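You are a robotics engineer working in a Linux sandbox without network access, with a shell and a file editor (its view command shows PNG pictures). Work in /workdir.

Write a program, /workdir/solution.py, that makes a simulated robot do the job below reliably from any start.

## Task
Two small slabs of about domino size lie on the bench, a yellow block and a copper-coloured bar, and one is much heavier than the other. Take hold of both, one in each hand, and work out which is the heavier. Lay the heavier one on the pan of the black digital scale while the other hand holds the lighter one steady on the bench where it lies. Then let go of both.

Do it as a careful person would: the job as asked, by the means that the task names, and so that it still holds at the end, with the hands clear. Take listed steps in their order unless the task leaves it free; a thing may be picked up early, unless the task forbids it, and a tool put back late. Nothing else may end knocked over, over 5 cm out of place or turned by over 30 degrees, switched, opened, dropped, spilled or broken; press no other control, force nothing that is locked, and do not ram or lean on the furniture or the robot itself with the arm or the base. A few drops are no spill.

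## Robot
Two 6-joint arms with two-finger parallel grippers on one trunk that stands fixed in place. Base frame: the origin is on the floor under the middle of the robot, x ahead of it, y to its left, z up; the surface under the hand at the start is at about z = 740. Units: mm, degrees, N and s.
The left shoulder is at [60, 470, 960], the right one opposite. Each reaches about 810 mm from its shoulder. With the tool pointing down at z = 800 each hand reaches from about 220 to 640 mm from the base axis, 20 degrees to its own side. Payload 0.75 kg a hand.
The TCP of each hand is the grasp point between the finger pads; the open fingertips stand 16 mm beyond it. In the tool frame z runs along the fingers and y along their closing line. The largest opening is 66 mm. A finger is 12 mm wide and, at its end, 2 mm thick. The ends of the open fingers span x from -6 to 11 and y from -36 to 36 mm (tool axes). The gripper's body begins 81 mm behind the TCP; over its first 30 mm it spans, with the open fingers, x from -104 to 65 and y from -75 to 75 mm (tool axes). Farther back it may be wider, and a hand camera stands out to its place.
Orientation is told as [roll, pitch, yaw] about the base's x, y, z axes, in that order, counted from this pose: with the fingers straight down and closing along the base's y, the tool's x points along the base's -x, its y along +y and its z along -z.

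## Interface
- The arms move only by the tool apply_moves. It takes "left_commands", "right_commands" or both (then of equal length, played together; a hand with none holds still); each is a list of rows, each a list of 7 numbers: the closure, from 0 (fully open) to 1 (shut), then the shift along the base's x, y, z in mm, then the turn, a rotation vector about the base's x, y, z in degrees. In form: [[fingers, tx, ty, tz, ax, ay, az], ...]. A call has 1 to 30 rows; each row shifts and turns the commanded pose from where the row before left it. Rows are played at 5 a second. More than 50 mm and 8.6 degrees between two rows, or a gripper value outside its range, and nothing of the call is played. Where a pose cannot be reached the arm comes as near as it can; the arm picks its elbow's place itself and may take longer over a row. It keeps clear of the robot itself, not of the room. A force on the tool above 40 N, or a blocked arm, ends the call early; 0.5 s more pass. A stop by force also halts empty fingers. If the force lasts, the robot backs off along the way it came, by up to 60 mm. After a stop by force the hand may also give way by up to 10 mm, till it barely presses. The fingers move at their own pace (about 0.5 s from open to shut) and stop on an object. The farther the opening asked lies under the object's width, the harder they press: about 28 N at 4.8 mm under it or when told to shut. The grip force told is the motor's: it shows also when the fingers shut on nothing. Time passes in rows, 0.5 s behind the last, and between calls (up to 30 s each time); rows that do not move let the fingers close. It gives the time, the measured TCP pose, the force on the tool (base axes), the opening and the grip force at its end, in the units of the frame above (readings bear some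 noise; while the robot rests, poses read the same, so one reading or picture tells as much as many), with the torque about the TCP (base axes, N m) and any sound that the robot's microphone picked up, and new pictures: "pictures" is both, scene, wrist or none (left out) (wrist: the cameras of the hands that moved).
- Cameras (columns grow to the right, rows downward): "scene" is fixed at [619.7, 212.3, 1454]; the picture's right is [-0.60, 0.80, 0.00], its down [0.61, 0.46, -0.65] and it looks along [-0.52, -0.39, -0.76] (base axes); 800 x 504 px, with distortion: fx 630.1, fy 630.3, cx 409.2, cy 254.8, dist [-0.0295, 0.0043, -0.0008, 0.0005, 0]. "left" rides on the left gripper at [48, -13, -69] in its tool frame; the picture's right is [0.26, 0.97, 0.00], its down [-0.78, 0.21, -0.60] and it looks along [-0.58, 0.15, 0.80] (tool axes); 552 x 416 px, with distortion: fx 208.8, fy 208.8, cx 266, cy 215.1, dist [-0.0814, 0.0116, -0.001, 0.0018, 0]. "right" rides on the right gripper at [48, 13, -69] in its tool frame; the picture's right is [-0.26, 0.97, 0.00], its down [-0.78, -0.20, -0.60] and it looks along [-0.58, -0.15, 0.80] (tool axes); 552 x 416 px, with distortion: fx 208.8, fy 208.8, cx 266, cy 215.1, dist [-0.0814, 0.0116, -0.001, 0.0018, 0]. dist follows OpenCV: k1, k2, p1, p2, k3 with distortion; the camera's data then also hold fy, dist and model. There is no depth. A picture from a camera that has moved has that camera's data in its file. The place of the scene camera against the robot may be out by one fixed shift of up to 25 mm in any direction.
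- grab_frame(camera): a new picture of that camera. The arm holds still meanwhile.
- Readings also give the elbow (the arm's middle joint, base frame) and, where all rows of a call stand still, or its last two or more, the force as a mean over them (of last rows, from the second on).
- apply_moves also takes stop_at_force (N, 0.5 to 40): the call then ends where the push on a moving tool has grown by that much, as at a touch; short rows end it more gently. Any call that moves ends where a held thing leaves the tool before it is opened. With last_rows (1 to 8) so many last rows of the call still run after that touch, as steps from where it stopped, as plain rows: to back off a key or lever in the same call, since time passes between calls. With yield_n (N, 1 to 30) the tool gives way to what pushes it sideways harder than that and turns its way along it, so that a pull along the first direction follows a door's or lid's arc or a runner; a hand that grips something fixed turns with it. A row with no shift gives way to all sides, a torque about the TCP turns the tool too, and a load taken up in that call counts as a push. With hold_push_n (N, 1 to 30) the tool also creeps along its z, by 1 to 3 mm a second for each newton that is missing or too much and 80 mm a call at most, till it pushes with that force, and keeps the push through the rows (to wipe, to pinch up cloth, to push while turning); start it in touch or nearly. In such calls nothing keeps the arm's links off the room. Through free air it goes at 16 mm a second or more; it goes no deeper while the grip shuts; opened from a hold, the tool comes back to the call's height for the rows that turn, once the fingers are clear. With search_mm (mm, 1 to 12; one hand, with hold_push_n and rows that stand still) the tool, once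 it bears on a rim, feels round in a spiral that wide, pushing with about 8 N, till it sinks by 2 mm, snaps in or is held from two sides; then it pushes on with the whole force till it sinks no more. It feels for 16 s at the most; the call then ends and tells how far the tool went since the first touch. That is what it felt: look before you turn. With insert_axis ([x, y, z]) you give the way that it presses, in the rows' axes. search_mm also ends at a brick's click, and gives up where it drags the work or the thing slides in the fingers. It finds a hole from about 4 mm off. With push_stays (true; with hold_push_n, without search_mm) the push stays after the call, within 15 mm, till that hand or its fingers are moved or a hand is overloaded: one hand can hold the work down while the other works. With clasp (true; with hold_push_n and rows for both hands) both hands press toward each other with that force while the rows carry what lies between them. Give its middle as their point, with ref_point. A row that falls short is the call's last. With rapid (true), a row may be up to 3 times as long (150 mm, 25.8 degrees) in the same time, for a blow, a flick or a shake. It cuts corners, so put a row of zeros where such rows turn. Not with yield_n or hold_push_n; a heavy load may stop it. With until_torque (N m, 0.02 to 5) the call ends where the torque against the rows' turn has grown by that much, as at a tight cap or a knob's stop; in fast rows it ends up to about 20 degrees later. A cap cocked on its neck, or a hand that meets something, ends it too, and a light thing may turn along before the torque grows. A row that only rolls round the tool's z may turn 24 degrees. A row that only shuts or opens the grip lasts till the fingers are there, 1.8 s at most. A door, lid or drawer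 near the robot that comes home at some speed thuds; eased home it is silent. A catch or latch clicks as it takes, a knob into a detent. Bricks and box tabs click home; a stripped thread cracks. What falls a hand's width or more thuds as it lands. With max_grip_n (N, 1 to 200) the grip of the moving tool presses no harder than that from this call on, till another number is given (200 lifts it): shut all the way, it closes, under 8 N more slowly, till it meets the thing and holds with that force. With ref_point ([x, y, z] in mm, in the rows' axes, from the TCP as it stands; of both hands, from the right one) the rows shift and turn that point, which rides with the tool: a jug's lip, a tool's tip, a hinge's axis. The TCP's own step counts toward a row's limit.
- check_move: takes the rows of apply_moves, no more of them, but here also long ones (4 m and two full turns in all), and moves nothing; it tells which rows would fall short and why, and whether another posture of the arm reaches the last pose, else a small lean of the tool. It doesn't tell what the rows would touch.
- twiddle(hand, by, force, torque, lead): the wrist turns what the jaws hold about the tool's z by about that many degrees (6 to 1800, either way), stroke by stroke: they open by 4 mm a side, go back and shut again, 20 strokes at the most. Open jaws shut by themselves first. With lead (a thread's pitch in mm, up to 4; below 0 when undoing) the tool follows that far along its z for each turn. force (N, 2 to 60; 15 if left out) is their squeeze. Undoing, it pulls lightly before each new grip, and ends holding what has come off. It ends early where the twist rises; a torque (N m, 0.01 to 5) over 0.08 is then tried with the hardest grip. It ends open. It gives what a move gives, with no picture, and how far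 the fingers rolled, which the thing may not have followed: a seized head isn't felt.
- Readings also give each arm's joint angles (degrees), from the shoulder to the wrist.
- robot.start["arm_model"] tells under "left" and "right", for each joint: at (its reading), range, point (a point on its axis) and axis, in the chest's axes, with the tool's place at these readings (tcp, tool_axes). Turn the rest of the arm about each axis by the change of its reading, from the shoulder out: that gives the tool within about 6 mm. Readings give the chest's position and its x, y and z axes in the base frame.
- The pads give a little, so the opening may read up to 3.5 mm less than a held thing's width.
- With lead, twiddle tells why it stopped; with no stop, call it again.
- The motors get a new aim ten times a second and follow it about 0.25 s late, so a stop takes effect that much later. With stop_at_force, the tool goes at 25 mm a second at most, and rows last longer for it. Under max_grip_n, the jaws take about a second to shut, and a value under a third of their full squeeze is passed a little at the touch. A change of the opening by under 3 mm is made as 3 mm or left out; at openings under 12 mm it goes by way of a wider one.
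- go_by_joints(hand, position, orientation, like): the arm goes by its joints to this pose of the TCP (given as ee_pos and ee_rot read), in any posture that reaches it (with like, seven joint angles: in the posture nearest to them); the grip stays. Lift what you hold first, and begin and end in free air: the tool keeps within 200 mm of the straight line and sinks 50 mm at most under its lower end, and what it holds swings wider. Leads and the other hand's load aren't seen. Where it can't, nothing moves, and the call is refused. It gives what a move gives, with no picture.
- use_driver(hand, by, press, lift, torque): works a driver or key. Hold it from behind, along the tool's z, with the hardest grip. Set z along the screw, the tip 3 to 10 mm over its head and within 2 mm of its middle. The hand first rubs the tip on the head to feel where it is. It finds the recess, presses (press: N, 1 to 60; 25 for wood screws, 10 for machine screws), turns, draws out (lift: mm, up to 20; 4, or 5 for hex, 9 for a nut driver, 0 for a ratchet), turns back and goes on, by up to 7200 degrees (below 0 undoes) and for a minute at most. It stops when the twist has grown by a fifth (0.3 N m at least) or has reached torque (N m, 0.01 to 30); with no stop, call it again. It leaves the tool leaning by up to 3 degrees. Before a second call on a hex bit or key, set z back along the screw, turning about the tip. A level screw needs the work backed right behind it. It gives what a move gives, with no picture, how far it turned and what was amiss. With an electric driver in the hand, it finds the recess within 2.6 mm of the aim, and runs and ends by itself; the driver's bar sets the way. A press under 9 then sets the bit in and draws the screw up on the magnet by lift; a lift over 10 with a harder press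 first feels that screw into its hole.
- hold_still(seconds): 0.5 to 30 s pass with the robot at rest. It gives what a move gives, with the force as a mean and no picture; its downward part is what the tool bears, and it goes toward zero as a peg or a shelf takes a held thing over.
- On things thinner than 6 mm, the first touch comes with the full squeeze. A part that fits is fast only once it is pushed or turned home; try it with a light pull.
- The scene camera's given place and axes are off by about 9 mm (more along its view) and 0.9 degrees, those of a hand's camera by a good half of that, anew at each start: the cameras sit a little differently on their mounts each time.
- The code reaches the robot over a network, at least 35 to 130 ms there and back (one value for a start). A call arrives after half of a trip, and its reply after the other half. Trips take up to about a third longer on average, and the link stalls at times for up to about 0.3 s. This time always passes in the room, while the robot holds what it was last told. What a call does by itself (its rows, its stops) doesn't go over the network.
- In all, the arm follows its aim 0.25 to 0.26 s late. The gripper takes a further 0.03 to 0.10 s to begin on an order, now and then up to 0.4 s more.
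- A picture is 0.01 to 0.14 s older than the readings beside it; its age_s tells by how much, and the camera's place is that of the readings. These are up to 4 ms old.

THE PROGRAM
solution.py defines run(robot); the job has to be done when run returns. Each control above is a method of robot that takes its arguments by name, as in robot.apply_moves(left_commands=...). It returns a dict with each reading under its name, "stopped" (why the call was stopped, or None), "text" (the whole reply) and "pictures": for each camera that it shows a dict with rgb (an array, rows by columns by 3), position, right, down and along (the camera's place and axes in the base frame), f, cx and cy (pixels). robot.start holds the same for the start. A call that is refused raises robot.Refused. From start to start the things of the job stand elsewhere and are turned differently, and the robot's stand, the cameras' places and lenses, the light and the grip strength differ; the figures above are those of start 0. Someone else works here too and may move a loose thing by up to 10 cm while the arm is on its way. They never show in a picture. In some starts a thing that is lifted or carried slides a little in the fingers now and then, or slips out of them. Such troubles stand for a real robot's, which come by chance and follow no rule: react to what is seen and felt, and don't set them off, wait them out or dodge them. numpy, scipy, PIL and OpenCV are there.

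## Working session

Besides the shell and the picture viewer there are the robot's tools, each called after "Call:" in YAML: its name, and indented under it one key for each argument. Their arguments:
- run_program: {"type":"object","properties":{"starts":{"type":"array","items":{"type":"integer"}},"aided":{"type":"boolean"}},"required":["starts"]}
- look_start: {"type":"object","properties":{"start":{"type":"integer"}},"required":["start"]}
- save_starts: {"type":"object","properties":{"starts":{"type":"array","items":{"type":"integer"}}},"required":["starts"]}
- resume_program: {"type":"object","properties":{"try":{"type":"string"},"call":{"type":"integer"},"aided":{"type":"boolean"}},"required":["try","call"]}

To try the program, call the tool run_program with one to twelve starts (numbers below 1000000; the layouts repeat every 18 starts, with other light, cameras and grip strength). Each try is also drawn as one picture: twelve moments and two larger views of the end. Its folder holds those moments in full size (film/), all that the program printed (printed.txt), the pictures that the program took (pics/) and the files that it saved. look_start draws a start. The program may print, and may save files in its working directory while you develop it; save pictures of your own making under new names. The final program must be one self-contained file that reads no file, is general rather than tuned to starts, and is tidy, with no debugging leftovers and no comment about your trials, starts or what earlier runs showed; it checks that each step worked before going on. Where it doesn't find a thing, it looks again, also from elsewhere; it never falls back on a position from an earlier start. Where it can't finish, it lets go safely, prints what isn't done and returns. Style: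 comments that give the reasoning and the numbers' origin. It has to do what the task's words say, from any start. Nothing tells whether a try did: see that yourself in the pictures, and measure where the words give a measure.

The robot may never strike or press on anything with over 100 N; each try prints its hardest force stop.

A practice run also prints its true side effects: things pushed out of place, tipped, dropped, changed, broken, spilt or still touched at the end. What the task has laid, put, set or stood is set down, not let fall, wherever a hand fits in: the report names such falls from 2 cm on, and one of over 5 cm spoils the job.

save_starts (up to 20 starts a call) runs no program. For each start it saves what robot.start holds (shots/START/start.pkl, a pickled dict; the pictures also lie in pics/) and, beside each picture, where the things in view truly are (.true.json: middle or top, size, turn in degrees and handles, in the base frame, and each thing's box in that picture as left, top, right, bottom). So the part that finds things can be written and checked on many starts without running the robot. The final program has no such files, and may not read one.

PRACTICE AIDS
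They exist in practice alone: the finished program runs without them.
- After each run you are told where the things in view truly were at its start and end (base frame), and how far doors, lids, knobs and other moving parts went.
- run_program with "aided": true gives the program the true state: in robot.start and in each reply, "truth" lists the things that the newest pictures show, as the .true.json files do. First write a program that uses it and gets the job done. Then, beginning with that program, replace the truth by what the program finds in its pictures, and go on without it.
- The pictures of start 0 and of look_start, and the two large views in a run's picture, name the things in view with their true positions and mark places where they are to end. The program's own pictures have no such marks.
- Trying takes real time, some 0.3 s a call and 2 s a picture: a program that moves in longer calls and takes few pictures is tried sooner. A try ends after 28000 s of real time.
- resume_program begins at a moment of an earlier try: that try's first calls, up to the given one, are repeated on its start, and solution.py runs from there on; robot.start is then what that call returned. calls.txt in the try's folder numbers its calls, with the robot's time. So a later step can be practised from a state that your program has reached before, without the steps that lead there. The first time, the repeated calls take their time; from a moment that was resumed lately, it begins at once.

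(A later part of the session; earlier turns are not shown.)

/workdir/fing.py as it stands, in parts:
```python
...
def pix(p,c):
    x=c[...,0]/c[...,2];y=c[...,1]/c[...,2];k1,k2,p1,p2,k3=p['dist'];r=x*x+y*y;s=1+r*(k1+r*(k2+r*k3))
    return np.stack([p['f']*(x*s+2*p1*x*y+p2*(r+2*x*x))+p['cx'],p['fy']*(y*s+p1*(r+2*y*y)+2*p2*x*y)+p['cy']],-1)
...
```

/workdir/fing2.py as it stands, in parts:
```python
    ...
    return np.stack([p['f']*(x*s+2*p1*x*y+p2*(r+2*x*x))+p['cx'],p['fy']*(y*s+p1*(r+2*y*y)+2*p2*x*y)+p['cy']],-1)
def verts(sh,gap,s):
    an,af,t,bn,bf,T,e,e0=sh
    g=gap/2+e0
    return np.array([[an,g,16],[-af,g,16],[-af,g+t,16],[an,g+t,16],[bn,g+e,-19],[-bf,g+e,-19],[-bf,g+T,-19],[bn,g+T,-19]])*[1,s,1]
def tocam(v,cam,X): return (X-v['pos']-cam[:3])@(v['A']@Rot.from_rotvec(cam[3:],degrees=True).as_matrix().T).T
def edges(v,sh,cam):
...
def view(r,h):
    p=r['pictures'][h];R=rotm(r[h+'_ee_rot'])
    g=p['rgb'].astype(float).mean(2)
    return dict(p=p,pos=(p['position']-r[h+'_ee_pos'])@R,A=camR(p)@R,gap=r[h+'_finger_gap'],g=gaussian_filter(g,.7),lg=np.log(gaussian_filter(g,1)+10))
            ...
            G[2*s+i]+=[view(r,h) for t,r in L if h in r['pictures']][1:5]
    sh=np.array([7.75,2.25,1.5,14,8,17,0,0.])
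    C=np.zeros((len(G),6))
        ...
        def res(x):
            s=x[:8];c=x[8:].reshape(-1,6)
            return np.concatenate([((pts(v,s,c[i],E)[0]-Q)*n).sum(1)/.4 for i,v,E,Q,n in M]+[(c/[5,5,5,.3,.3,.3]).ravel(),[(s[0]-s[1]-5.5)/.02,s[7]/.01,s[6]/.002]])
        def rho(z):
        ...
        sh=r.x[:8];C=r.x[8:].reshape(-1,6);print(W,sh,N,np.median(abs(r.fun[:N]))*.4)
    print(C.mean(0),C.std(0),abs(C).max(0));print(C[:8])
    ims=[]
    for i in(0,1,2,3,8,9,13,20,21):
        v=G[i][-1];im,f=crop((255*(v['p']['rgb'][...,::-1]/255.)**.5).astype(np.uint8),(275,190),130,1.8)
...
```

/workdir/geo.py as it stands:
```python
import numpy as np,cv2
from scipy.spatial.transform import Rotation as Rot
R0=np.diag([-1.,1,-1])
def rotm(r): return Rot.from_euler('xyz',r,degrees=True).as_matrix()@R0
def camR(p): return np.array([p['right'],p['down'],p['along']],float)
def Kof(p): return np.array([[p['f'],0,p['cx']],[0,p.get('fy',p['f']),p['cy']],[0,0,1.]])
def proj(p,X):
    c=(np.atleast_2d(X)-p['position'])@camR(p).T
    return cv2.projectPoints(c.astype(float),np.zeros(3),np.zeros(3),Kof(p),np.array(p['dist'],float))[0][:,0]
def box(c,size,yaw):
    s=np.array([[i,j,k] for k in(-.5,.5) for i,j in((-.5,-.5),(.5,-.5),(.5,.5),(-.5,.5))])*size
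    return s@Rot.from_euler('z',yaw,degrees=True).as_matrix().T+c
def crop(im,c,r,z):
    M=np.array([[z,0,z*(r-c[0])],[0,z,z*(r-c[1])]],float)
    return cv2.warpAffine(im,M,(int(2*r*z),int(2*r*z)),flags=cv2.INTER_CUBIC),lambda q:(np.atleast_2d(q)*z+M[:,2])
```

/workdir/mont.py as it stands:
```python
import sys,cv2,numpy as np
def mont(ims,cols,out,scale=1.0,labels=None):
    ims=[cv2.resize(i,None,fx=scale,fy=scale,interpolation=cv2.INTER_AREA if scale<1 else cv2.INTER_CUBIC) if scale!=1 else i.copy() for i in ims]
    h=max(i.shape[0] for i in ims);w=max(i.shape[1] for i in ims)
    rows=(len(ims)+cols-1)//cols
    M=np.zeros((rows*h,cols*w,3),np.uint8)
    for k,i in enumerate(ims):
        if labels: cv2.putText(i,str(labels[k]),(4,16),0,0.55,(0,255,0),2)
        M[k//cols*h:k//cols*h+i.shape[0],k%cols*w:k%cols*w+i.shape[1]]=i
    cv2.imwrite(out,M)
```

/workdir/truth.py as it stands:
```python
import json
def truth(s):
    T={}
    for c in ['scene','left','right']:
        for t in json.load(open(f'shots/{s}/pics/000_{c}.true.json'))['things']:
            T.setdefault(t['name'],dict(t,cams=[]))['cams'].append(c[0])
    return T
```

Call:
run_program:
  starts: [21,22,23,24]
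  aided: true

```text
start 21: the program ran to its end; ended at 13 s after 8 calls; force stops 0; side effects: none; picture: runs/004_start21/film.png
truly, at the start (base frame, mm): beeswax block middle [353.0, 304.0, 747.0], turned 68.0 degrees; copper ingot middle [372.0, -92.0, 744.0], turned 163.0 degrees; kitchen scale pan top [458.0, 31.0, 758.0], turned -90.0 degrees; kitchen scale tare button middle [354.0, -24.0, 759.0], slid to -0.0 (shut 0.0, open 2.0); kitchen scale middle [440.0, 31.0, 749.0], turned -90.0 degrees; desk lamp middle [659.0, 521.0, 968.0], turned 90.0 degrees; long plastic wrapper middle [655.0, -213.0, 743.0], its own corners [[694.0, -363.0, 746.0], [638.0, -60.0, 740.0], [613.0, -64.0, 742.0], [669.0, -366.0, 740.0]], 100% lying open
truly, at the end (base frame, mm): beeswax block middle [353.0, 304.0, 747.0], turned 68.0 degrees; copper ingot middle [441.0, -96.0, 744.0], turned 160.0 degrees; kitchen scale pan top [458.0, 31.0, 758.0], turned -90.0 degrees; kitchen scale tare button middle [354.0, -24.0, 759.0], slid to -0.0 (shut 0.0, open 2.0); kitchen scale middle [440.0, 31.0, 749.0], turned -90.0 degrees; long plastic wrapper middle [655.0, -213.0, 743.0], its own corners [[694.0, -363.0, 746.0], [638.0, -60.0, 740.0], [613.0, -64.0, 742.0], [669.0, -366.0, 740.0]], 100% lying open; brass filigree ornament middle [697.0, -190.0, 749.0], turned 82.0 degrees; flat file middle [728.0, -336.0, 748.0], turned 90.0 degrees; borax bag middle [779.0, -176.0, 745.0]; desk lamp middle [659.0, 521.0, 968.0], turned 90.0 degrees; water bottle middle [638.0, -393.0, 899.0], turned 90.0 degrees; striped tissue pack middle [793.0, 41.0, 768.0]; part stripped red wire middle [794.0, -386.0, 742.0], turned 90.0 degrees; black pin vice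 middle [720.0, -429.0, 752.0], turned 90.0 degrees; thick copper wire middle [801.0, -358.0, 742.0], turned 90.0 degrees
truly, parts that move: kitchen scale tare button slides from 0 (shut) to 2 (open) mm: -0 at the start, -0 to -0 on the way, -0 at the end
0.0 degrees; no clear posture reaches the last pose from here)', 'truth': [{'name': 'beeswax block', 'centre': [353.0, 304.0, 747.0], 'size': [40.0, 25.0, 15.0], 'yaw': 68.0, 'tilt': 0, 'foot_top_z': [740.0, 755.0]}, {'name': 'copper ingot', 'centre': [441.0, -96.0, 744.0], 'size': [50.0, 14.0, 8.0], 'yaw': 160.0, 'tilt': 0, 'foot_top_z': [740.0, 748.0]}, {'name': 'kitchen scale pan', 'top': [458.0, 31.0, 758.0], 'size': [146.0, 140.0], 'yaw': -90.0}, {'name': 'kitchen scale tare button', 'centre': [354.0, -24.0, 759.0], 'handles': [[354.0, -24.0, 761.0]], 'moves': 'slides', 'axis': [0.0, 0.0, -1.0], 'now': -0.0, 'shut_open': [0.0, 2.0]}, {'name': 'kitchen scale', 'centre': [440.0, 31.0, 749.0], 'size': [170.0, 220.0, 18.0], 'yaw': -90.0, 'tilt': 0, 'foot_top_z': [740.0, 758.0]}, {'name': 'long plastic wrapper', 'centre': [655.0, -213.0, 743.0], 'corners': [[613.0, -64.0, 742.0], [669.0, -366.0, 740.0], [694.0, -363.0, 746.0], [638.0, -60.0, 740.0]], 'top_z': 750.0, 'own_corners': [[694.0, -363.0, 746.0], [638.0, -60.0, 740.0], [613.0, -64.0, 742.0], [669.0, -366.0, 740.0]], 'lies_open': 1.0}, {'name': 'brass filigree ornament', 'centre': [697.0, -190.0, 749.0], 'size': [64.0, 49.0, 18.0], 'yaw': 82.0, 'tilt': 0, 'foot_top_z': [740.0, 758.0]}, {'name': 'flat file', 'centre': [728.0, -336.0, 748.0], 'size': [313.0, 63.0, 16.0], 'yaw': 90.0, 'tilt': 0, 'foot_top_z': [740.0, 756.0]}, {'name': 'borax bag', 'centre': [779.0, -176.0, 745.0], 'corners': [[746.0, -175.0, 745.0], [783.0, -208.0, 745.0], [812.0, -175.0, 741.0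], [776.0, -142.0, 741.0]], 'top_z': 754.0}, {'name': 'desk lamp', 'centre': [659.0, 521.0, 968.0], 'size': [170.0, 374.0, 456.0], 'yaw': 90.0, 'tilt': 0, 'foot_top_z': [740.0, 1196.0]}, {'name': 'water bottle', 'centre': [638.0, -393.0, 899.0], 'size': [87.0, 87.0, 318.0], 'yaw': 90.0, 'tilt': 0, 'foot_top_z': [740.0, 1058.0]}, {'name': 'striped tissue pack', 'centre': [793.0, 41.0, 768.0], 'corners': [[697.0, -4.0, 777.0], [879.0, -21.0, 768.0], [888.0, 85.0, 768.0], [707.0, 102.0, 777.0]], 'top_z': 800.0}, {'name': 'part stripped red wire', 'centre': [794.0, -386.0, 742.0], 'size': [141.0, 16.0, 5.0], 'yaw': 90.0, 'tilt': 1, 'foot_top_z': [740.0, 745.0]}, {'name': 'black pin vice', 'centre': [720.0, -429.0, 752.0], 'size': [98.0, 57.0, 25.0], 'yaw': 90.0, 'tilt': 2, 'foot_top_z': [738.0, 766.0]}, {'name': 'thick copper wire', 'centre': [801.0, -358.0, 742.0], 'size': [38.0, 135.0, 4.0], 'yaw': 90.0, 'tilt': 0, 'foot_top_z': [740.0, 744.0]}]}

start 22: the program ran to its end; ended at 12 s after 8 calls; force stops 0; side effects: none; picture: runs/004_start22/film.png
truly, at the start (base frame, mm): beeswax block middle [405.0, 246.0, 747.0], turned 109.0 degrees; copper ingot middle [310.0, -253.0, 744.0], turned -78.0 degrees; kitchen scale pan top [488.0, -50.0, 758.0], turned -90.0 degrees; kitchen scale tare button middle [384.0, -105.0, 759.0], slid to -0.0 (shut 0.0, open 2.0); kitchen scale middle [470.0, -50.0, 749.0], turned -90.0 degrees; desk lamp middle [689.0, 440.0, 968.0], turned 90.0 degrees; lid middle [738.0, -443.0, 1053.0], turned 90.0 degrees
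truly, at the end (base frame, mm): beeswax block middle [405.0, 246.0, 747.0], turned 109.0 degrees; copper ingot middle [310.0, -253.0, 744.0], turned -78.0 degrees; kitchen scale pan top [488.0, -50.0, 758.0], turned -90.0 degrees; kitchen scale tare button middle [384.0, -105.0, 759.0], slid to -0.0 (shut 0.0, open 2.0); kitchen scale middle [470.0, -50.0, 749.0], turned -90.0 degrees; desk lamp middle [689.0, 440.0, 968.0], turned 90.0 degrees; steel parts cup middle [800.0, 270.0, 758.0], turned 90.0 degrees; long plastic wrapper middle [755.0, -263.0, 743.0], its own corners [[794.0, -413.0, 746.0], [738.0, -110.0, 740.0], [713.0, -114.0, 742.0], [769.0, -416.0, 740.0]], 100% lying open
truly, parts that move: kitchen scale tare button slides from 0 (shut) to 2 (open) mm: -0 at the start, -0 to -0 on the way, -0 at the end; desk lamp switch slides from 0 (shut) to 2 (open) mm: -0 at the start, -0 to -0 on the way, -0 at the end
appr t=12.3  | l p-c [0.4 1.7 7.8] z 763.8 rot [-1.0, -0.2, -70.8] F [-1.1, 0.1, 6.0] gap 43.0/0.0 | r p-c [0.5 0.2 9.1] z 763.7 rot [0.7, -16.0, 102.0] F [3.2, 1.1, 6.6] gap 31.9/0.0
{'stopped': None, 'text': 'right hand would fall short: row 8, 9, 10, 11, 12 (row 8: joint 2 at its end (1 is at the shoulder); short by 21.0 mm and 0.0 degrees; no clear posture reaches the last pose from here)', 'right hand would fall short': 'row 8, 9, 10, 11, 12 (row 8: joint 2 at its end (1 is at the shoulder); short by 21.0 mm and 0.0 degrees; no clear posture reaches the last pose from here)', 'truth': [{'name': 'beeswax block', 'centre': [405.0, 246.0, 747.0], 'size': [40.0, 25.0, 15.0], 'yaw': 109.0, 'tilt': 0, 'foot_top_z': [740.0, 755.0]}, {'name': 'copper ingot', 'centre': [310.0, -253.0, 744.0], 'size': [50.0, 14.0, 8.0], 'yaw': -78.0, 'tilt': 0,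 'foot_top_z': [740.0, 748.0]}, {'name': 'kitchen scale pan', 'top': [488.0, -50.0, 758.0], 'size': [146.0, 140.0], 'yaw': -90.0}, {'name': 'kitchen scale tare button', 'centre': [384.0, -105.0, 759.0], 'handles': [[384.0, -105.0, 761.0]], 'moves': 'slides', 'axis': [0.0, 0.0, -1.0], 'now': -0.0, 'shut_open': [0.0, 2.0]}, {'name': 'kitchen scale', 'centre': [470.0, -50.0, 749.0], 'size': [170.0, 220.0, 18.0], 'yaw': -90.0, 'tilt': 0, 'foot_top_z': [740.0, 758.0]}, {'name': 'desk lamp', 'centre': [689.0, 440.0, 968.0], 'size': [170.0, 374.0, 456.0], 'yaw': 90.0, 'tilt': 0, 'foot_top_z': [740.0, 1196.0]}, {'name': 'steel parts cup', 'centre': [800.0, 270.0, 758.0], 'size': [56.0, 55.0, 36.0], 'yaw': 90.0, 'tilt': 0, 'foot_top_z': [740.0, 776.0]}, {'name': 'long plastic wrapper', 'centre': [755.0, -263.0, 743.0], 'corners': [[713.0, -114.0, 742.0], [769.0, -416.0, 740.0], [794.0, -413.0, 746.0], [738.0, -110.0, 740.0]], 'top_z': 750.0, 'own_corners': [[794.0, -413.0, 746.0], [738.0, -110.0, 740.0], [713.0, -114.0, 742.0], [769.0, -416.0, 740.0]], 'lies_open': 1.0}]}

start 23: the program ran to its end; ended at 13 s after 8 calls; force stops 0; side effects: none; picture: runs/004_start23/film.png
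truly, at the start (base frame, mm): beeswax block middle [358.0, 94.0, 747.0], turned 88.0 degrees; copper ingot middle [297.0, -305.0, 744.0], turned 61.0 degrees; kitchen scale pan top [408.0, -153.0, 758.0], turned -90.0 degrees; lid middle [588.0, -393.0, 1053.0], turned 90.0 degrees; water bottle middle [588.0, -393.0, 899.0], turned 90.0 degrees; kitchen scale tare button middle [304.0, -208.0, 759.0], slid to -0.0 (shut 0.0, open 2.0); kitchen scale middle [390.0, -153.0, 749.0], turned -90.0 degrees; long plastic wrapper middle [605.0, -213.0, 743.0], its own corners [[644.0, -363.0, 746.0], [588.0, -60.0, 740.0], [563.0, -64.0, 742.0], [619.0, -366.0, 740.0]], 100% lying open; black pin vice middle [670.0, -429.0, 752.0], turned 90.0 degrees; flat file middle [678.0, -336.0, 748.0], turned 90.0 degrees; brass filigree ornament middle [647.0, -190.0, 749.0], turned 82.0 degrees; part stripped red wire middle [744.0, -386.0, 742.0], turned 90.0 degrees; thick copper wire middle [751.0, -358.0, 742.0], turned 90.0 degrees; thick copper wire middle [769.0, -363.0, 742.0], turned 90.0 degrees; fine copper wire middle [774.0, -358.0, 742.0], turned 90.0 degrees; soldering tweezers leaf middle [698.0, -593.0, 745.0], turned to -0.0 degrees (shut 0.0, open 2.0)
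truly, at the end (base frame, mm): beeswax block middle [358.0, 94.0, 747.0], turned 88.0 degrees; copper ingot middle [297.0, -305.0, 744.0], turned 61.0 degrees; kitchen scale pan top [408.0, -153.0, 758.0], turned -90.0 degrees; kitchen scale tare button middle [304.0, -208.0, 759.0], slid to -0.0 (shut 0.0, open 2.0); kitchen scale middle [390.0, -153.0, 749.0], turned -90.0 degrees; long plastic wrapper middle [605.0, -213.0, 743.0], its own corners [[644.0, -363.0, 746.0], [588.0, -60.0, 740.0], [563.0, -64.0, 742.0], [619.0, -366.0, 740.0]], 100% lying open; water bottle middle [588.0, -393.0, 899.0], turned 90.0 degrees; red and yellow snack bag middle [663.0, -31.0, 753.0]; desk lamp middle [609.0, 337.0, 968.0], turned 90.0 degrees; brass filigree ornament middle [647.0, -190.0, 749.0], turned 82.0 degrees; steel parts cup middle [720.0, 167.0, 758.0], turned 90.0 degrees; flat file middle [678.0, -336.0, 748.0], turned 90.0 degrees; striped tissue pack middle [743.0, 41.0, 768.0]; black pin vice middle [670.0, -429.0, 752.0], turned 90.0 degrees; lid middle [588.0, -393.0, 1053.0], turned 90.0 degrees; part stripped red wire middle [744.0, -386.0, 742.0], turned 90.0 degrees
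truly, parts that move: kitchen scale tare button slides from 0 (shut) to 2 (open) mm: -0 at the start, -0 to -0 on the way, -0 at the end; soldering tweezers leaf turns from 0 (shut) to 2 (open) degrees: -0 at the start, -0 to -0 on the way, -0 at the end
 25.0, 15.0], 'yaw': 88.0, 'tilt': 0, 'foot_top_z': [740.0, 755.0]}, {'name': 'copper ingot', 'centre': [297.0, -305.0, 744.0], 'size': [50.0, 14.0, 8.0], 'yaw': 61.0, 'tilt': 0, 'foot_top_z': [740.0, 748.0]}, {'name': 'kitchen scale pan', 'top': [408.0, -153.0, 758.0], 'size': [146.0, 140.0], 'yaw': -90.0}, {'name': 'kitchen scale tare button', 'centre': [304.0, -208.0, 759.0], 'handles': [[304.0, -208.0, 761.0]], 'moves': 'slides', 'axis': [0.0, 0.0, -1.0], 'now': -0.0, 'shut_open': [0.0, 2.0]}, {'name': 'kitchen scale', 'centre': [390.0, -153.0, 749.0], 'size': [170.0, 220.0, 18.0], 'yaw': -90.0, 'tilt': 0, 'foot_top_z': [740.0, 758.0]}, {'name': 'long plastic wrapper', 'centre': [605.0, -213.0, 743.0], 'corners': [[563.0, -64.0, 742.0], [619.0, -366.0, 740.0], [644.0, -363.0, 746.0], [588.0, -60.0, 740.0]], 'top_z': 750.0, 'own_corners': [[644.0, -363.0, 746.0], [588.0, -60.0, 740.0], [563.0, -64.0, 742.0], [619.0, -366.0, 740.0]], 'lies_open': 1.0}, {'name': 'water bottle', 'centre': [588.0, -393.0, 899.0], 'size': [87.0, 87.0, 318.0], 'yaw': 90.0, 'tilt': 0, 'foot_top_z': [740.0, 1058.0]}, {'name': 'red and yellow snack bag', 'centre': [663.0, -31.0, 753.0], 'corners': [[598.0, -47.0, 748.0], [722.0, -61.0, 747.0], [727.0, -16.0, 748.0], [604.0, -2.0, 748.0]], 'top_z': 776.0}, {'name': 'desk lamp', 'centre': [609.0, 337.0, 968.0], 'size': [170.0, 374.0, 456.0], 'yaw': 90.0, 'tilt': 0, 'foot_top_z': [740.0, 1196.0]}, {'name': 'brass filigree ornament', 'centre': [647.0, -190.0, 749.0], 'size': [64.0, 49.0, 18.0],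 'yaw': 82.0, 'tilt': 0, 'foot_top_z': [740.0, 758.0]}, {'name': 'steel parts cup', 'centre': [720.0, 167.0, 758.0], 'size': [56.0, 55.0, 36.0], 'yaw': 90.0, 'tilt': 0, 'foot_top_z': [740.0, 776.0]}, {'name': 'flat file', 'centre': [678.0, -336.0, 748.0], 'size': [313.0, 63.0, 16.0], 'yaw': 90.0, 'tilt': 0, 'foot_top_z': [740.0, 756.0]}, {'name': 'striped tissue pack', 'centre': [743.0, 41.0, 768.0], 'corners': [[647.0, -4.0, 777.0], [829.0, -21.0, 768.0], [838.0, 85.0, 768.0], [657.0, 102.0, 777.0]], 'top_z': 800.0}, {'name': 'black pin vice', 'centre': [670.0, -429.0, 752.0], 'size': [98.0, 57.0, 25.0], 'yaw': 90.0, 'tilt': 2, 'foot_top_z': [738.0, 766.0]}, {'name': 'lid', 'centre': [588.0, -393.0, 1053.0], 'size': [33.0, 33.0, 16.0], 'yaw': 90.0, 'tilt': 0, 'foot_top_z': [1045.0, 1061.0]}, {'name': 'part stripped red wire', 'centre': [744.0, -386.0, 742.0], 'size': [141.0, 16.0, 5.0], 'yaw': 90.0, 'tilt': 1, 'foot_top_z': [740.0, 745.0]}]}

start 24: the program ran to its end; ended at 13 s after 8 calls; force stops 0; side effects: none; picture: runs/004_start24/film.png
truly, at the start (base frame, mm): beeswax block middle [300.0, 241.0, 747.0], turned 96.0 degrees; copper ingot middle [365.0, -192.0, 744.0], turned 79.0 degrees; kitchen scale pan top [390.0, 0.0, 758.0], turned -90.0 degrees; kitchen scale tare button middle [286.0, -55.0, 759.0], slid to -0.0 (shut 0.0, open 2.0); kitchen scale middle [372.0, 0.0, 749.0], turned -90.0 degrees; desk lamp middle [591.0, 490.0, 968.0], turned 90.0 degrees; steel parts cup middle [702.0, 320.0, 758.0], turned 90.0 degrees; desk lamp switch middle [519.0, 537.0, 762.0], slid to -0.0 (shut 0.0, open 2.0); long plastic wrapper middle [655.0, -213.0, 743.0], its own corners [[694.0, -363.0, 746.0], [638.0, -60.0,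 740.0], [613.0, -64.0, 742.0], [669.0, -366.0, 740.0]], 100% lying open
truly, at the end (base frame, mm): beeswax block middle [300.0, 241.0, 747.0], turned 96.0 degrees; copper ingot middle [365.0, -192.0, 744.0], turned 79.0 degrees; kitchen scale pan top [390.0, 0.0, 758.0], turned -90.0 degrees; kitchen scale tare button middle [286.0, -55.0, 759.0], slid to -0.0 (shut 0.0, open 2.0); kitchen scale middle [372.0, 0.0, 749.0], turned -90.0 degrees; long plastic wrapper middle [655.0, -213.0, 743.0], its own corners [[694.0, -363.0, 746.0], [638.0, -60.0, 740.0], [613.0, -64.0, 742.0], [669.0, -366.0, 740.0]], 100% lying open; water bottle middle [638.0, -393.0, 899.0], turned 90.0 degrees; desk lamp middle [591.0, 490.0, 968.0], turned 90.0 degrees; desk lamp switch middle [519.0, 537.0, 762.0], slid to -0.0 (shut 0.0, open 2.0); flat file middle [728.0, -336.0, 748.0], turned 90.0 degrees; red and yellow snack bag middle [713.0, -31.0, 753.0]; borax bag middle [779.0, -176.0, 745.0]; steel parts cup middle [702.0, 320.0, 758.0], turned 90.0 degrees; black pin vice middle [720.0, -429.0, 752.0], turned 90.0 degrees; crumpled tissue middle [799.0, -111.0, 745.0], its own corners [[820.0, -172.0, 740.0], [860.0, -108.0, 750.0], [781.0, -51.0, 742.0], [736.0, -109.0, 740.0]], 92% lying open
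truly, parts that move: kitchen scale tare button slides from 0 (shut) to 2 (open) mm: -0 at the start, -0 to -0 on the way, -0 at the end; desk lamp switch slides from 0 (shut) to 2 (open) mm: -0 at the start, -0 to -0 on the way, -0 at the end
': [740.0, 755.0]}, {'name': 'copper ingot', 'centre': [365.0, -192.0, 744.0], 'size': [50.0, 14.0, 8.0], 'yaw': 79.0, 'tilt': 0, 'foot_top_z': [740.0, 748.0]}, {'name': 'kitchen scale pan', 'top': [390.0, 0.0, 758.0], 'size': [146.0, 140.0], 'yaw': -90.0}, {'name': 'kitchen scale tare button', 'centre': [286.0, -55.0, 759.0], 'handles': [[286.0, -55.0, 761.0]], 'moves': 'slides', 'axis': [0.0, 0.0, -1.0], 'now': -0.0, 'shut_open': [0.0, 2.0]}, {'name': 'kitchen scale', 'centre': [372.0, 0.0, 749.0], 'size': [170.0, 220.0, 18.0], 'yaw': -90.0, 'tilt': 0, 'foot_top_z': [740.0, 758.0]}, {'name': 'long plastic wrapper', 'centre': [655.0, -213.0, 743.0], 'corners': [[613.0, -64.0, 742.0], [669.0, -366.0, 740.0], [694.0, -363.0, 746.0], [638.0, -60.0, 740.0]], 'top_z': 750.0, 'own_corners': [[694.0, -363.0, 746.0], [638.0, -60.0, 740.0], [613.0, -64.0, 742.0], [669.0, -366.0, 740.0]], 'lies_open': 1.0}, {'name': 'water bottle', 'centre': [638.0, -393.0, 899.0], 'size': [87.0, 87.0, 318.0], 'yaw': 90.0, 'tilt': 0, 'foot_top_z': [740.0, 1058.0]}, {'name': 'desk lamp', 'centre': [591.0, 490.0, 968.0], 'size': [170.0, 374.0, 456.0], 'yaw': 90.0, 'tilt': 0, 'foot_top_z': [740.0, 1196.0]}, {'name': 'desk lamp switch', 'centre': [519.0, 537.0, 762.0], 'handles': [[519.0, 537.0, 765.0]], 'moves': 'slides', 'axis': [0.0, 0.0, -1.0], 'now': -0.0, 'shut_open': [0.0, 2.0]}, {'name': 'flat file', 'centre': [728.0, -336.0, 748.0], 'size': [313.0, 63.0, 16.0], 'yaw': 90.0, 'tilt': 0, 'foot_top_z': [740.0, 756.0]}, {'name': 'red and yellow snack bag',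 'centre': [713.0, -31.0, 753.0], 'corners': [[648.0, -47.0, 748.0], [772.0, -61.0, 747.0], [777.0, -16.0, 748.0], [654.0, -2.0, 748.0]], 'top_z': 776.0}, {'name': 'borax bag', 'centre': [779.0, -176.0, 745.0], 'corners': [[746.0, -175.0, 745.0], [783.0, -208.0, 745.0], [812.0, -175.0, 741.0], [776.0, -142.0, 741.0]], 'top_z': 754.0}, {'name': 'steel parts cup', 'centre': [702.0, 320.0, 758.0], 'size': [56.0, 55.0, 36.0], 'yaw': 90.0, 'tilt': 0, 'foot_top_z': [740.0, 776.0]}, {'name': 'black pin vice', 'centre': [720.0, -429.0, 752.0], 'size': [98.0, 57.0, 25.0], 'yaw': 90.0, 'tilt': 2, 'foot_top_z': [738.0, 766.0]}, {'name': 'crumpled tissue', 'centre': [799.0, -111.0, 745.0], 'corners': [[736.0, -109.0, 740.0], [820.0, -172.0, 740.0], [860.0, -108.0, 750.0], [781.0, -51.0, 742.0]], 'top_z': 754.0, 'own_corners': [[820.0, -172.0, 740.0], [860.0, -108.0, 750.0], [781.0, -51.0, 742.0], [736.0, -109.0, 740.0]], 'lies_open': 0.92}]}
```

```bash
cd /workdir; grep -h -o "'text': '[^']*'" runs/004_*/printed.txt; python3 - <<'E'
s=open('fing2.py').read()
a=s.index('def verts');b=s.index('def tocam')
s=s[:a]+'''def verts(sh,gap,s):
    an,af,t,bn,bf,T,en,ef,bn2,tf=sh
    g=gap/2
    return np.array([[an,g,16],[-af,g+tf,16],[-af,g+t,16],[an,g+t,16],[bn,g+en,-14],[-bf,g+ef,-14],[-bf+3,g+T,-14],[bn2,g+T,-14]])*[1,s,1]
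'''+s[b:]
s=s.replace("sh=np.array([7.75,2.25,1.5,14,8,17,0,0.])","sh=np.array([7.75,2.25,1.5,14,12,15,0,2,14,0.])")
s=s.replace("[(s[0]-s[1]-5.5)/.02,s[7]/.01,s[6]/.002]","[(s[0]-s[1]-5.5)/.02,s[9]/.02,s[6]/.1]")
s=s.replace("x[:8]","x[:10]").replace("x[8:]","x[10:]").replace("8+6*","10+6*").replace("14+6*","16+6*").replace(":8]=1",":10]=1").replace("8+k","10+k")
s=s.replace("    sh=np.array([7","""    for d in glob.glob('runs/004_*'):
        L=pickle.load(open(f'{d}/log.pkl','rb'))
        for h in('left','right'): G.append([view(r,h) for t,r in L if h in r['pictures']][:5])
    sh=np.array([7""")
s=s.replace("print(C[:8])","print(C[0::2].mean(0),C[1::2].mean(0))").replace("(0,1,2,3,8,9,13,20,21)","(0,1,2,3,37,39,41,42,43)")
open('fing3.py','w').write(s)
E
python3 fing3.py
```

```text
'text': 'right hand would fall short: row 2, 3, 4, 5, 6, 7, 8, 9, 10, 11, 12 (row 2: joint 2 at its end (1 is at the shoulder); short by 19.0 mm and 0.0 degrees; no clear posture reaches the last pose from here)'
'text': 'right hand would fall short: row 8, 9, 10, 11, 12 (row 8: joint 2 at its end (1 is at the shoulder); short by 21.0 mm and 0.0 degrees; no clear posture reaches the last pose from here)'
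'text': 'right hand would fall short: row 11, 12 (row 11: the arm would meet the other arm; short by 16.0 mm and 0.0 degrees; no clear posture reaches the last pose from here; it does with the tool turned by [13.0, -7.0, 0.0] degrees about the base axes)'
'text': 'right hand would fall short: row 10, 11, 12 (row 10: the arm would meet the other arm; short by 17.0 mm and 0.0 degrees; no clear posture reaches the last pose from here; it does with the tool turned by [29.0, -6.0, -1.0] degrees about the base axes)'
8 [ 7.65  2.15  2.22 15.71 13.42 15.88 -0.03  3.22 13.48  0.01] 7717 0.20983422996943846
6 [ 7.71  2.21  1.74 10.71 13.33 15.69 -0.02  3.14 13.42 -0.02] 7857 0.20613993791134988
4 [ 7.69  2.19  1.83  7.75 13.19 15.78  0.25  3.06 13.4  -0.02] 7742 0.2077260426421379
3 [ 7.71  2.21  1.7   6.23 13.23 15.69  0.33  3.08 13.41 -0.02] 7761 0.20277369229384334
2.5 [ 7.69  2.19  1.84  6.84 13.22 15.71  0.35  3.08 13.43 -0.02] 7740 0.20217618746854918
2 [ 7.71  2.21  1.71  6.86 13.24 15.7   0.29  3.08 13.41 -0.02] 7761 0.2023333331950771
[-0.76  0.27 -0.35 -0.02  0.   -0.02] [4.25 2.83 5.1  0.33 0.27 0.33] [ 9.65  6.02 13.03  0.76  0.81  0.94]
[-0.3   0.17  0.37 -0.19  0.01 -0.08] [-1.22  0.36 -1.08  0.14 -0.    0.04]
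```

View /workdir/view/a.png

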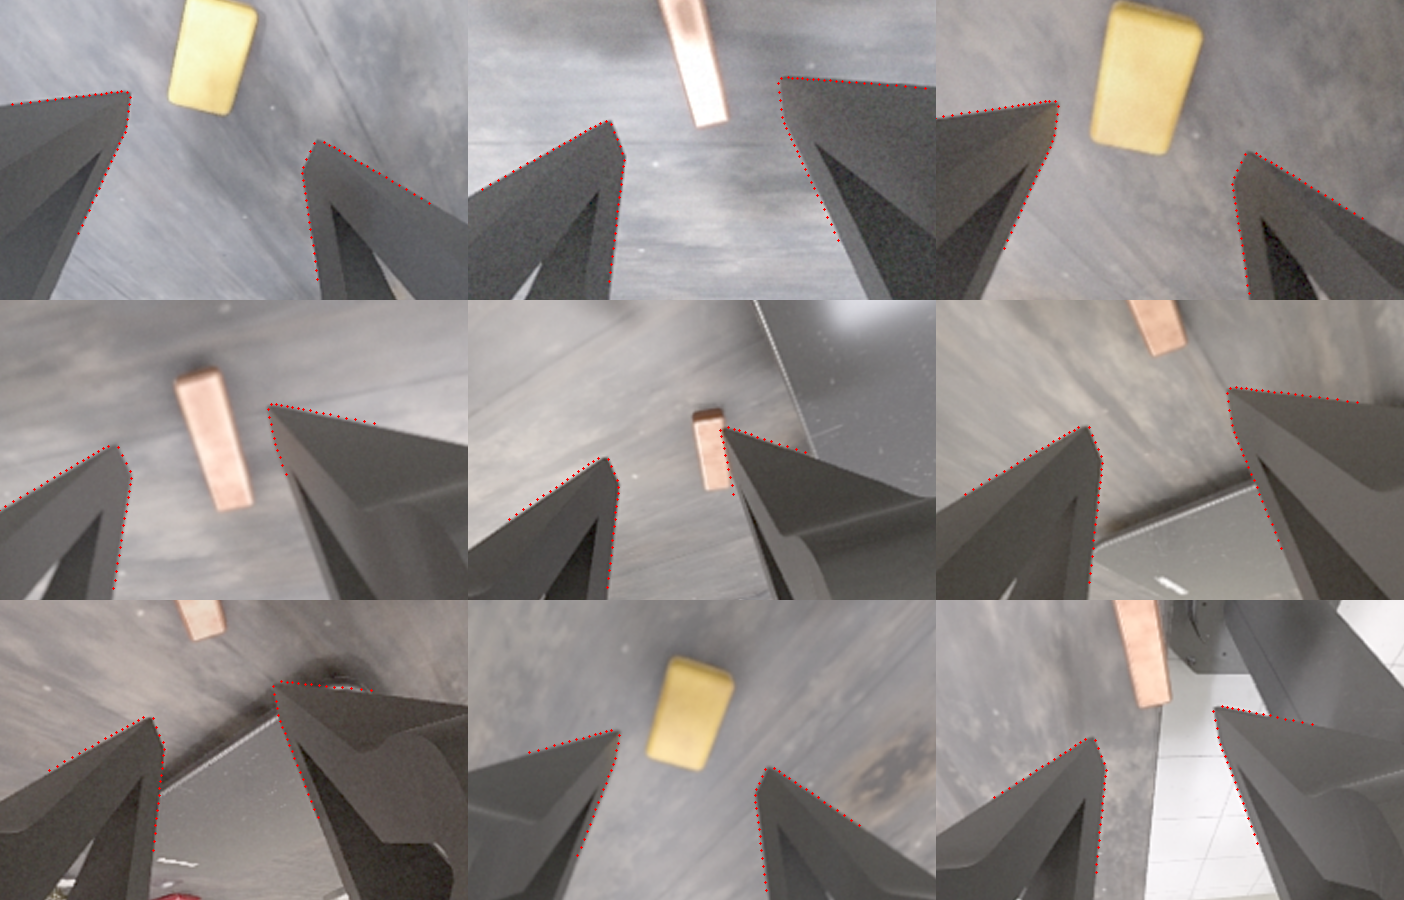

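```bash
cd /workdir; cat > data.py <<'E'
import pickle,glob,json,numpy as np
from truth import truth
def starts():
    for d in sorted(glob.glob('shots/*'),key=lambda x:int(x.split('/')[1])):
        s=int(d.split('/')[1]); yield 's%d'%s,pickle.load(open(d+'/start.pkl','rb')),truth(s)
def runs(pat='runs/00[234]_*'):
    for d in sorted(glob.glob(pat)):
        T={}
        for i,(t,r) in enumerate(pickle.load(open(d+'/log.pkl','rb'))):
            for x in r.get('truth',[]): T[x['name']]=x
            if r['pictures']: yield d[5:].replace('start','')+':'+str(i),r,dict(T)
E
python3 - <<'E'
from geo import *
from mont import *
from data import *
ims=[];lab=[]
for src in(starts(),runs()):
  for k,(n,r,T) in enumerate(src):
    if n.startswith('002') and k>4: continue
    for c,p in r['pictures'].items():
        t=T['copper ingot'];X=np.array(t['centre'])
        if (X-p['position'])@p['along']<20: continue
        q=proj(p,X)[0];H,W=p['rgb'].shape[:2]
        if not(0<q[0]<W and 0<q[1]<H) or c=='left' and (not n.startswith('s') or q[1]>140): continue
        rad=45*p['f']/((X-p['position'])@p['along'])
        ims.append(cv2.resize(crop(p['rgb'][...,::-1],q,rad,55/rad)[0],(110,110)));lab.append(c[0])
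print(len(ims))
mont(ims,14,'view/a.png',1,lab)
E
```

```text
122
```

View /workdir/view/a.png

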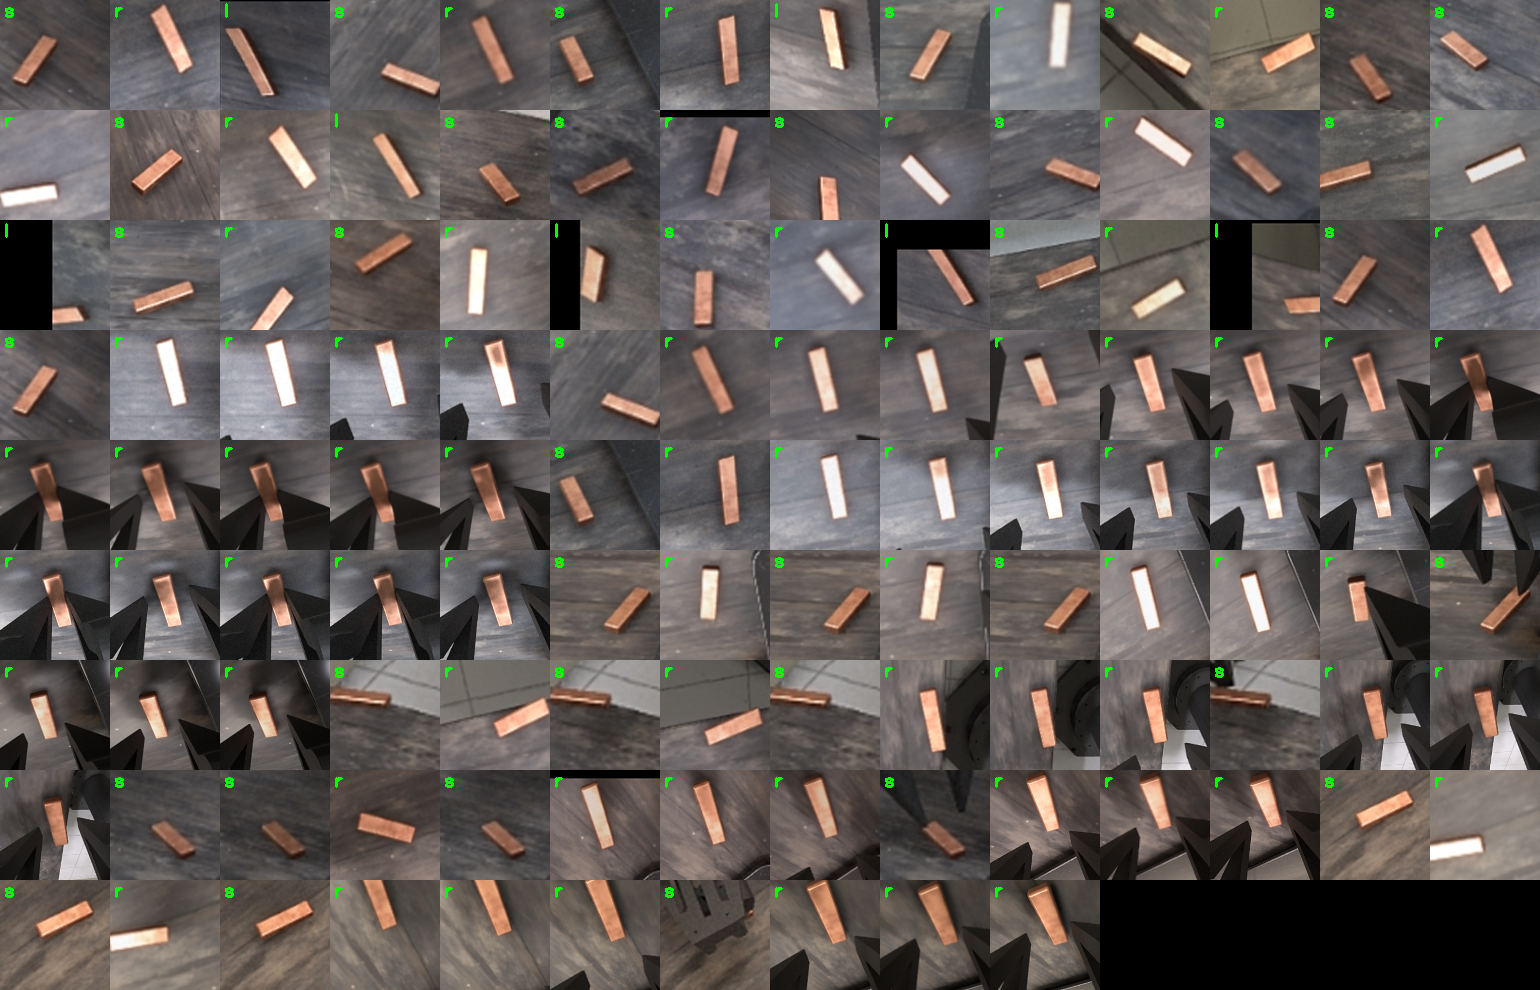

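```bash
cd /workdir; cat > tilt.py <<'E'
from geo import *
import pickle,glob
from scipy.optimize import least_squares
np.set_printoptions(precision=2,suppress=True,linewidth=200)
def rays(p,q):
    u=cv2.undistortPoints(np.float64(q).reshape(-1,1,2),Kof(p),np.array(p['dist'],float))[:,0]
    return np.c_[u,np.ones(len(u))]@camR(p)
def flat(p,c,half=110,res=1.0):
    g=np.arange(-half,half,res);X=np.stack([*np.meshgrid(g+c[0],g+c[1]),np.full((len(g),len(g)),740.)],-1)
    from fing import pix
    q=pix(p,(X-p['position'])@camR(p).T).astype(np.float32)
    im=cv2.remap(np.log(p['rgb'].mean(2)+10).astype(np.float32),q[...,0],q[...,1],cv2.INTER_LINEAR)
    ok=(q[...,0]>3)&(q[...,0]<548)&(q[...,1]>3)&(q[...,1]<412)&((X-p['position'])@p['along']>20)
    return im,ok,X
def tilt(a,b):
    s=cv2.SIFT_create(contrastThreshold=0.01)
    cl=cv2.createCLAHE(3,(4,4))
    ka,da=s.detectAndCompute(cl.apply(cv2.cvtColor(a['rgb'],cv2.COLOR_RGB2GRAY)),None)
    kb,db=s.detectAndCompute(cl.apply(cv2.cvtColor(b['rgb'],cv2.COLOR_RGB2GRAY)),None)
    m=[x for x,y in cv2.BFMatcher().knnMatch(da,db,k=2) if x.distance<.8*y.distance]
    qa=np.array([ka[x.queryIdx].pt for x in m]);qb=np.array([kb[x.trainIdx].pt for x in m])
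    ra,rb=rays(a,qa),rays(b,qb)
    ok=(ra[:,2]/np.linalg.norm(ra,axis=1)<-.45)&(np.linalg.norm(qa-qb,axis=1)>1.5)
    ra,rb=ra[ok],rb[ok]
    if len(ra)<12: return None
    _,inl=cv2.findHomography(ra[:,:2]/ra[:,2:],rb[:,:2]/rb[:,2:],cv2.RANSAC,0.008);inl=inl[:,0]>0
    ra,rb=ra[inl],rb[inl];rb/=np.linalg.norm(rb,axis=1)[:,None]
    def res(x):
        n=np.r_[np.radians(x[:2]),1];n/=np.linalg.norm(n)
        X=ra*(-(a['position'][2]-740)/(ra@n))[:,None]
        d=Rot.from_rotvec(x[2:5],degrees=True).apply(X-(b['position']-a['position']+x[5:8]))
        d/=np.linalg.norm(d,axis=1)[:,None]
        return np.r_[((d-rb)*208/.5).ravel(),x[2:5]/.3,x[5:8]/5]
    r=least_squares(res,np.zeros(8),loss='soft_l1')
    return len(ra),r.x,np.sqrt(np.diag(np.linalg.inv(r.jac.T@r.jac)))[:2]
if __name__=='__main__':
  for d in sorted(glob.glob('runs/00[234]_*')):
    L=pickle.load(open(f'{d}/log.pkl','rb'))
    for h in('left','right'):
        P=[r['pictures'][h] for t,r in L if h in r['pictures'] and t[0] in 'zh']
        print(d[5:],h[0],end=' ')
        for a,b in list(zip(P[:-1],P[1:]))[:3]:
            r=tilt(a,b)
            print('|',(r[0],*np.round(r[1][:2],1).tolist(),round(float(r[2].max()),1)) if r else None,end=' ')
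        print()
E
python3 tilt.py
```

```text
002_start0 l | (712, -6.5, 4.8, 2.2) | (628, -2.2, 0.7, 2.1) | (554, -1.6, 0.7, 1.4) 
002_start0 r | (296, -7.3, 1.2, 1.8) | (235, -5.8, 4.1, 1.5) | (167, 4.8, 4.1, 1.8) 
003_start1 l | (232, -2.8, 5.6, 2.2) | (202, -2.3, 2.0, 1.1) | (218, -4.0, 6.3, 2.4) 
003_start1 r | (519, -0.8, -0.3, 1.6) | (309, -0.2, -0.8, 1.1) | (43, -0.3, -1.4, 0.4) 
003_start2 l | (678, 0.7, -0.7, 1.9) | (500, 0.2, -1.0, 1.2) | (528, 1.4, -2.4, 1.8) 
003_start2 r | (252, 1.0, -1.3, 1.4) | (142, 0.9, -1.3, 1.2) | (153, 1.2, -2.4, 2.3) 
004_start21 l | (344, 0.2, -1.1, 1.4) | (229, 0.3, -0.1, 1.3) | (190, 1.1, 0.1, 1.9) 
004_start21 r | (532, 3.3, -0.1, 1.7) | (276, 2.0, -1.6, 1.1) | (11, -0.3, 0.6, 0.9) 
004_start22 l | (591, -1.1, 0.7, 1.4) | (470, -1.0, 1.2, 1.2) | (463, -1.1, 1.0, 1.7) 
004_start22 r | (361, -1.5, 0.5, 1.4) | (276, -1.5, 0.5, 1.1) | (233, -1.1, 1.1, 1.5) 
004_start23 l | (412, 4.6, 0.2, 1.5) | (267, 2.8, -0.1, 1.1) | (268, -2.5, 4.4, 1.2) 
004_start23 r | (264, -0.9, 3.2, 1.7) | (167, -0.3, 3.2, 1.1) | (117, 1.3, 5.1, 1.9) 
004_start24 l | (571, 1.4, -1.1, 1.4) | (328, 1.9, -1.1, 1.1) | (317, 1.5, -0.3, 1.6) 
004_start24 r | (310, 2.7, 3.6, 1.6) | (296, 4.6, 3.7, 1.6) | (235, 3.8, 4.2, 2.2) 
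```

```bash
cd /workdir; python3 - <<'E'
from geo import *
from mont import *
from data import *
from fing import pix
from scipy.ndimage import map_coordinates
def rect(p,c,z=758,res=.5,hx=150,hy=120):
    gx=np.arange(-hx,hx,res);gy=np.arange(-hy,hy,res)
    X=np.stack([*np.meshgrid(gx+c[0],gy+c[1],indexing='ij'),np.full((len(gx),len(gy)),z)],-1)
    q=pix(p,(X-p['position'])@camR(p).T).astype(np.float32)
    return cv2.remap(p['rgb'][...,::-1],q[...,0],q[...,1],cv2.INTER_CUBIC)
ims=[rect(r['pictures']['scene'],T['kitchen scale']['centre']) for n,r,T in starts()]
ref=ims[13];G=lambda i:cv2.GaussianBlur(np.log(i.mean(2).astype(np.float32)+15),(0,0),2)
al=[]
for k in(2,3,6,13,17,14,0,8,11,15):
    g=G(ims[k]);t=G(ref)[90:220,110:330]
    m=cv2.matchTemplate(g,t,cv2.TM_CCOEFF_NORMED);_,_,_,loc=cv2.minMaxLoc(m)
    W=np.float32([[1,0,loc[0]-110],[0,1,loc[1]-90]])
    try: _,W=cv2.findTransformECC(G(ref),g,W,cv2.MOTION_AFFINE,(3,100,1e-5),None,1)
    except Exception as e: print(k,'fail');continue
    al.append((cv2.warpAffine(ims[k],W,(480,600),flags=cv2.WARP_INVERSE_MAP|cv2.INTER_LINEAR),W))
print(np.mean([w for a,w in al],0))
A=np.median([a for a,w in al],0).astype(np.uint8);A=(255*(A/255.)**.6).astype(np.uint8)
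g=A.mean(2)
ys,xs=np.nonzero(cv2.morphologyEx((g>170).astype(np.uint8),cv2.MORPH_OPEN,np.ones((9,9)))[:300]);print('display',ys.min()/2-150,ys.max()/2-150,xs.min()/2-120,xs.max()/2-120)
for v in range(0,600,40): cv2.line(A,(0,v+20),(8,v+20),(0,0,255));cv2.putText(A,str((v+20)//2-150),(10,v+24),0,.35,(0,0,255))
for v in range(0,480,40): cv2.line(A,(v,0),(v,8),(0,0,255));cv2.putText(A,str(v//2-120),(v-8,20),0,.35,(0,0,255))
B=[cv2.resize(ims[k],(240,300),interpolation=cv2.INTER_AREA) for k in(1,4,5,7,9,10)]
cv2.imwrite('view/a.png',np.hstack([A,np.vstack([np.hstack(B[:3]),np.hstack(B[3:])])]))
E
```

```text
14 fail
[[  0.99   0.06  26.7 ]
 [ -0.03   0.98 -10.32]]
display -88.5 -64.5 -63.0 -6.0
```

View /workdir/view/a.png

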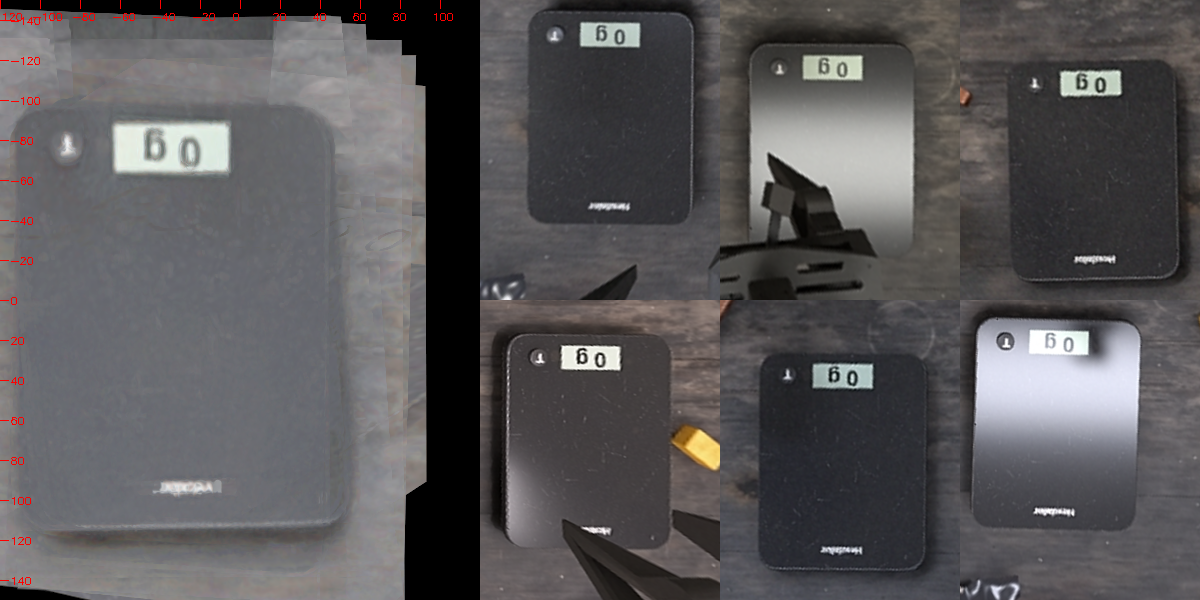

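Call:
save_starts:
  starts: [100,101,102,103,104,105,106,107,108,109,110,111,112,113,114,115,116,117,118,119]

```text
shots/100: start.pkl, pics/000_scene.true.json, pics/000_right.true.json, pics/000_left.true.json
shots/101: start.pkl, pics/000_scene.true.json, pics/000_right.true.json, pics/000_left.true.json
shots/102: start.pkl, pics/000_scene.true.json, pics/000_right.true.json, pics/000_left.true.json
shots/103: start.pkl, pics/000_scene.true.json, pics/000_right.true.json, pics/000_left.true.json
shots/104: start.pkl, pics/000_scene.true.json, pics/000_right.true.json, pics/000_left.true.json
shots/105: start.pkl, pics/000_scene.true.json, pics/000_right.true.json, pics/000_left.true.json
shots/106: start.pkl, pics/000_scene.true.json, pics/000_right.true.json, pics/000_left.true.json
shots/107: start.pkl, pics/000_scene.true.json, pics/000_right.true.json, pics/000_left.true.json
shots/108: start.pkl, pics/000_scene.true.json, pics/000_right.true.json, pics/000_left.true.json
shots/109: start.pkl, pics/000_scene.true.json, pics/000_right.true.json, pics/000_left.true.json
shots/110: start.pkl, pics/000_scene.true.json, pics/000_right.true.json, pics/000_left.true.json
shots/111: start.pkl, pics/000_scene.true.json, pics/000_right.true.json, pics/000_left.true.json
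shots/112: start.pkl, pics/000_scene.true.json, pics/000_right.true.json, pics/000_left.true.json
shots/113: start.pkl, pics/000_scene.true.json, pics/000_right.true.json, pics/000_left.true.json
shots/114: start.pkl, pics/000_scene.true.json, pics/000_right.true.json, pics/000_left.true.json
shots/115: start.pkl, pics/000_scene.true.json, pics/000_right.true.json, pics/000_left.true.json
shots/116: start.pkl, pics/000_scene.true.json, pics/000_right.true.json, pics/000_left.true.json
shots/117: start.pkl, pics/000_scene.true.json, pics/000_right.true.json, pics/000_left.true.json
shots/118: start.pkl, pics/000_scene.true.json, pics/000_right.true.json, pics/000_left.true.json
shots/119: start.pkl, pics/000_scene.true.json, pics/000_right.true.json, pics/000_left.true.json
```

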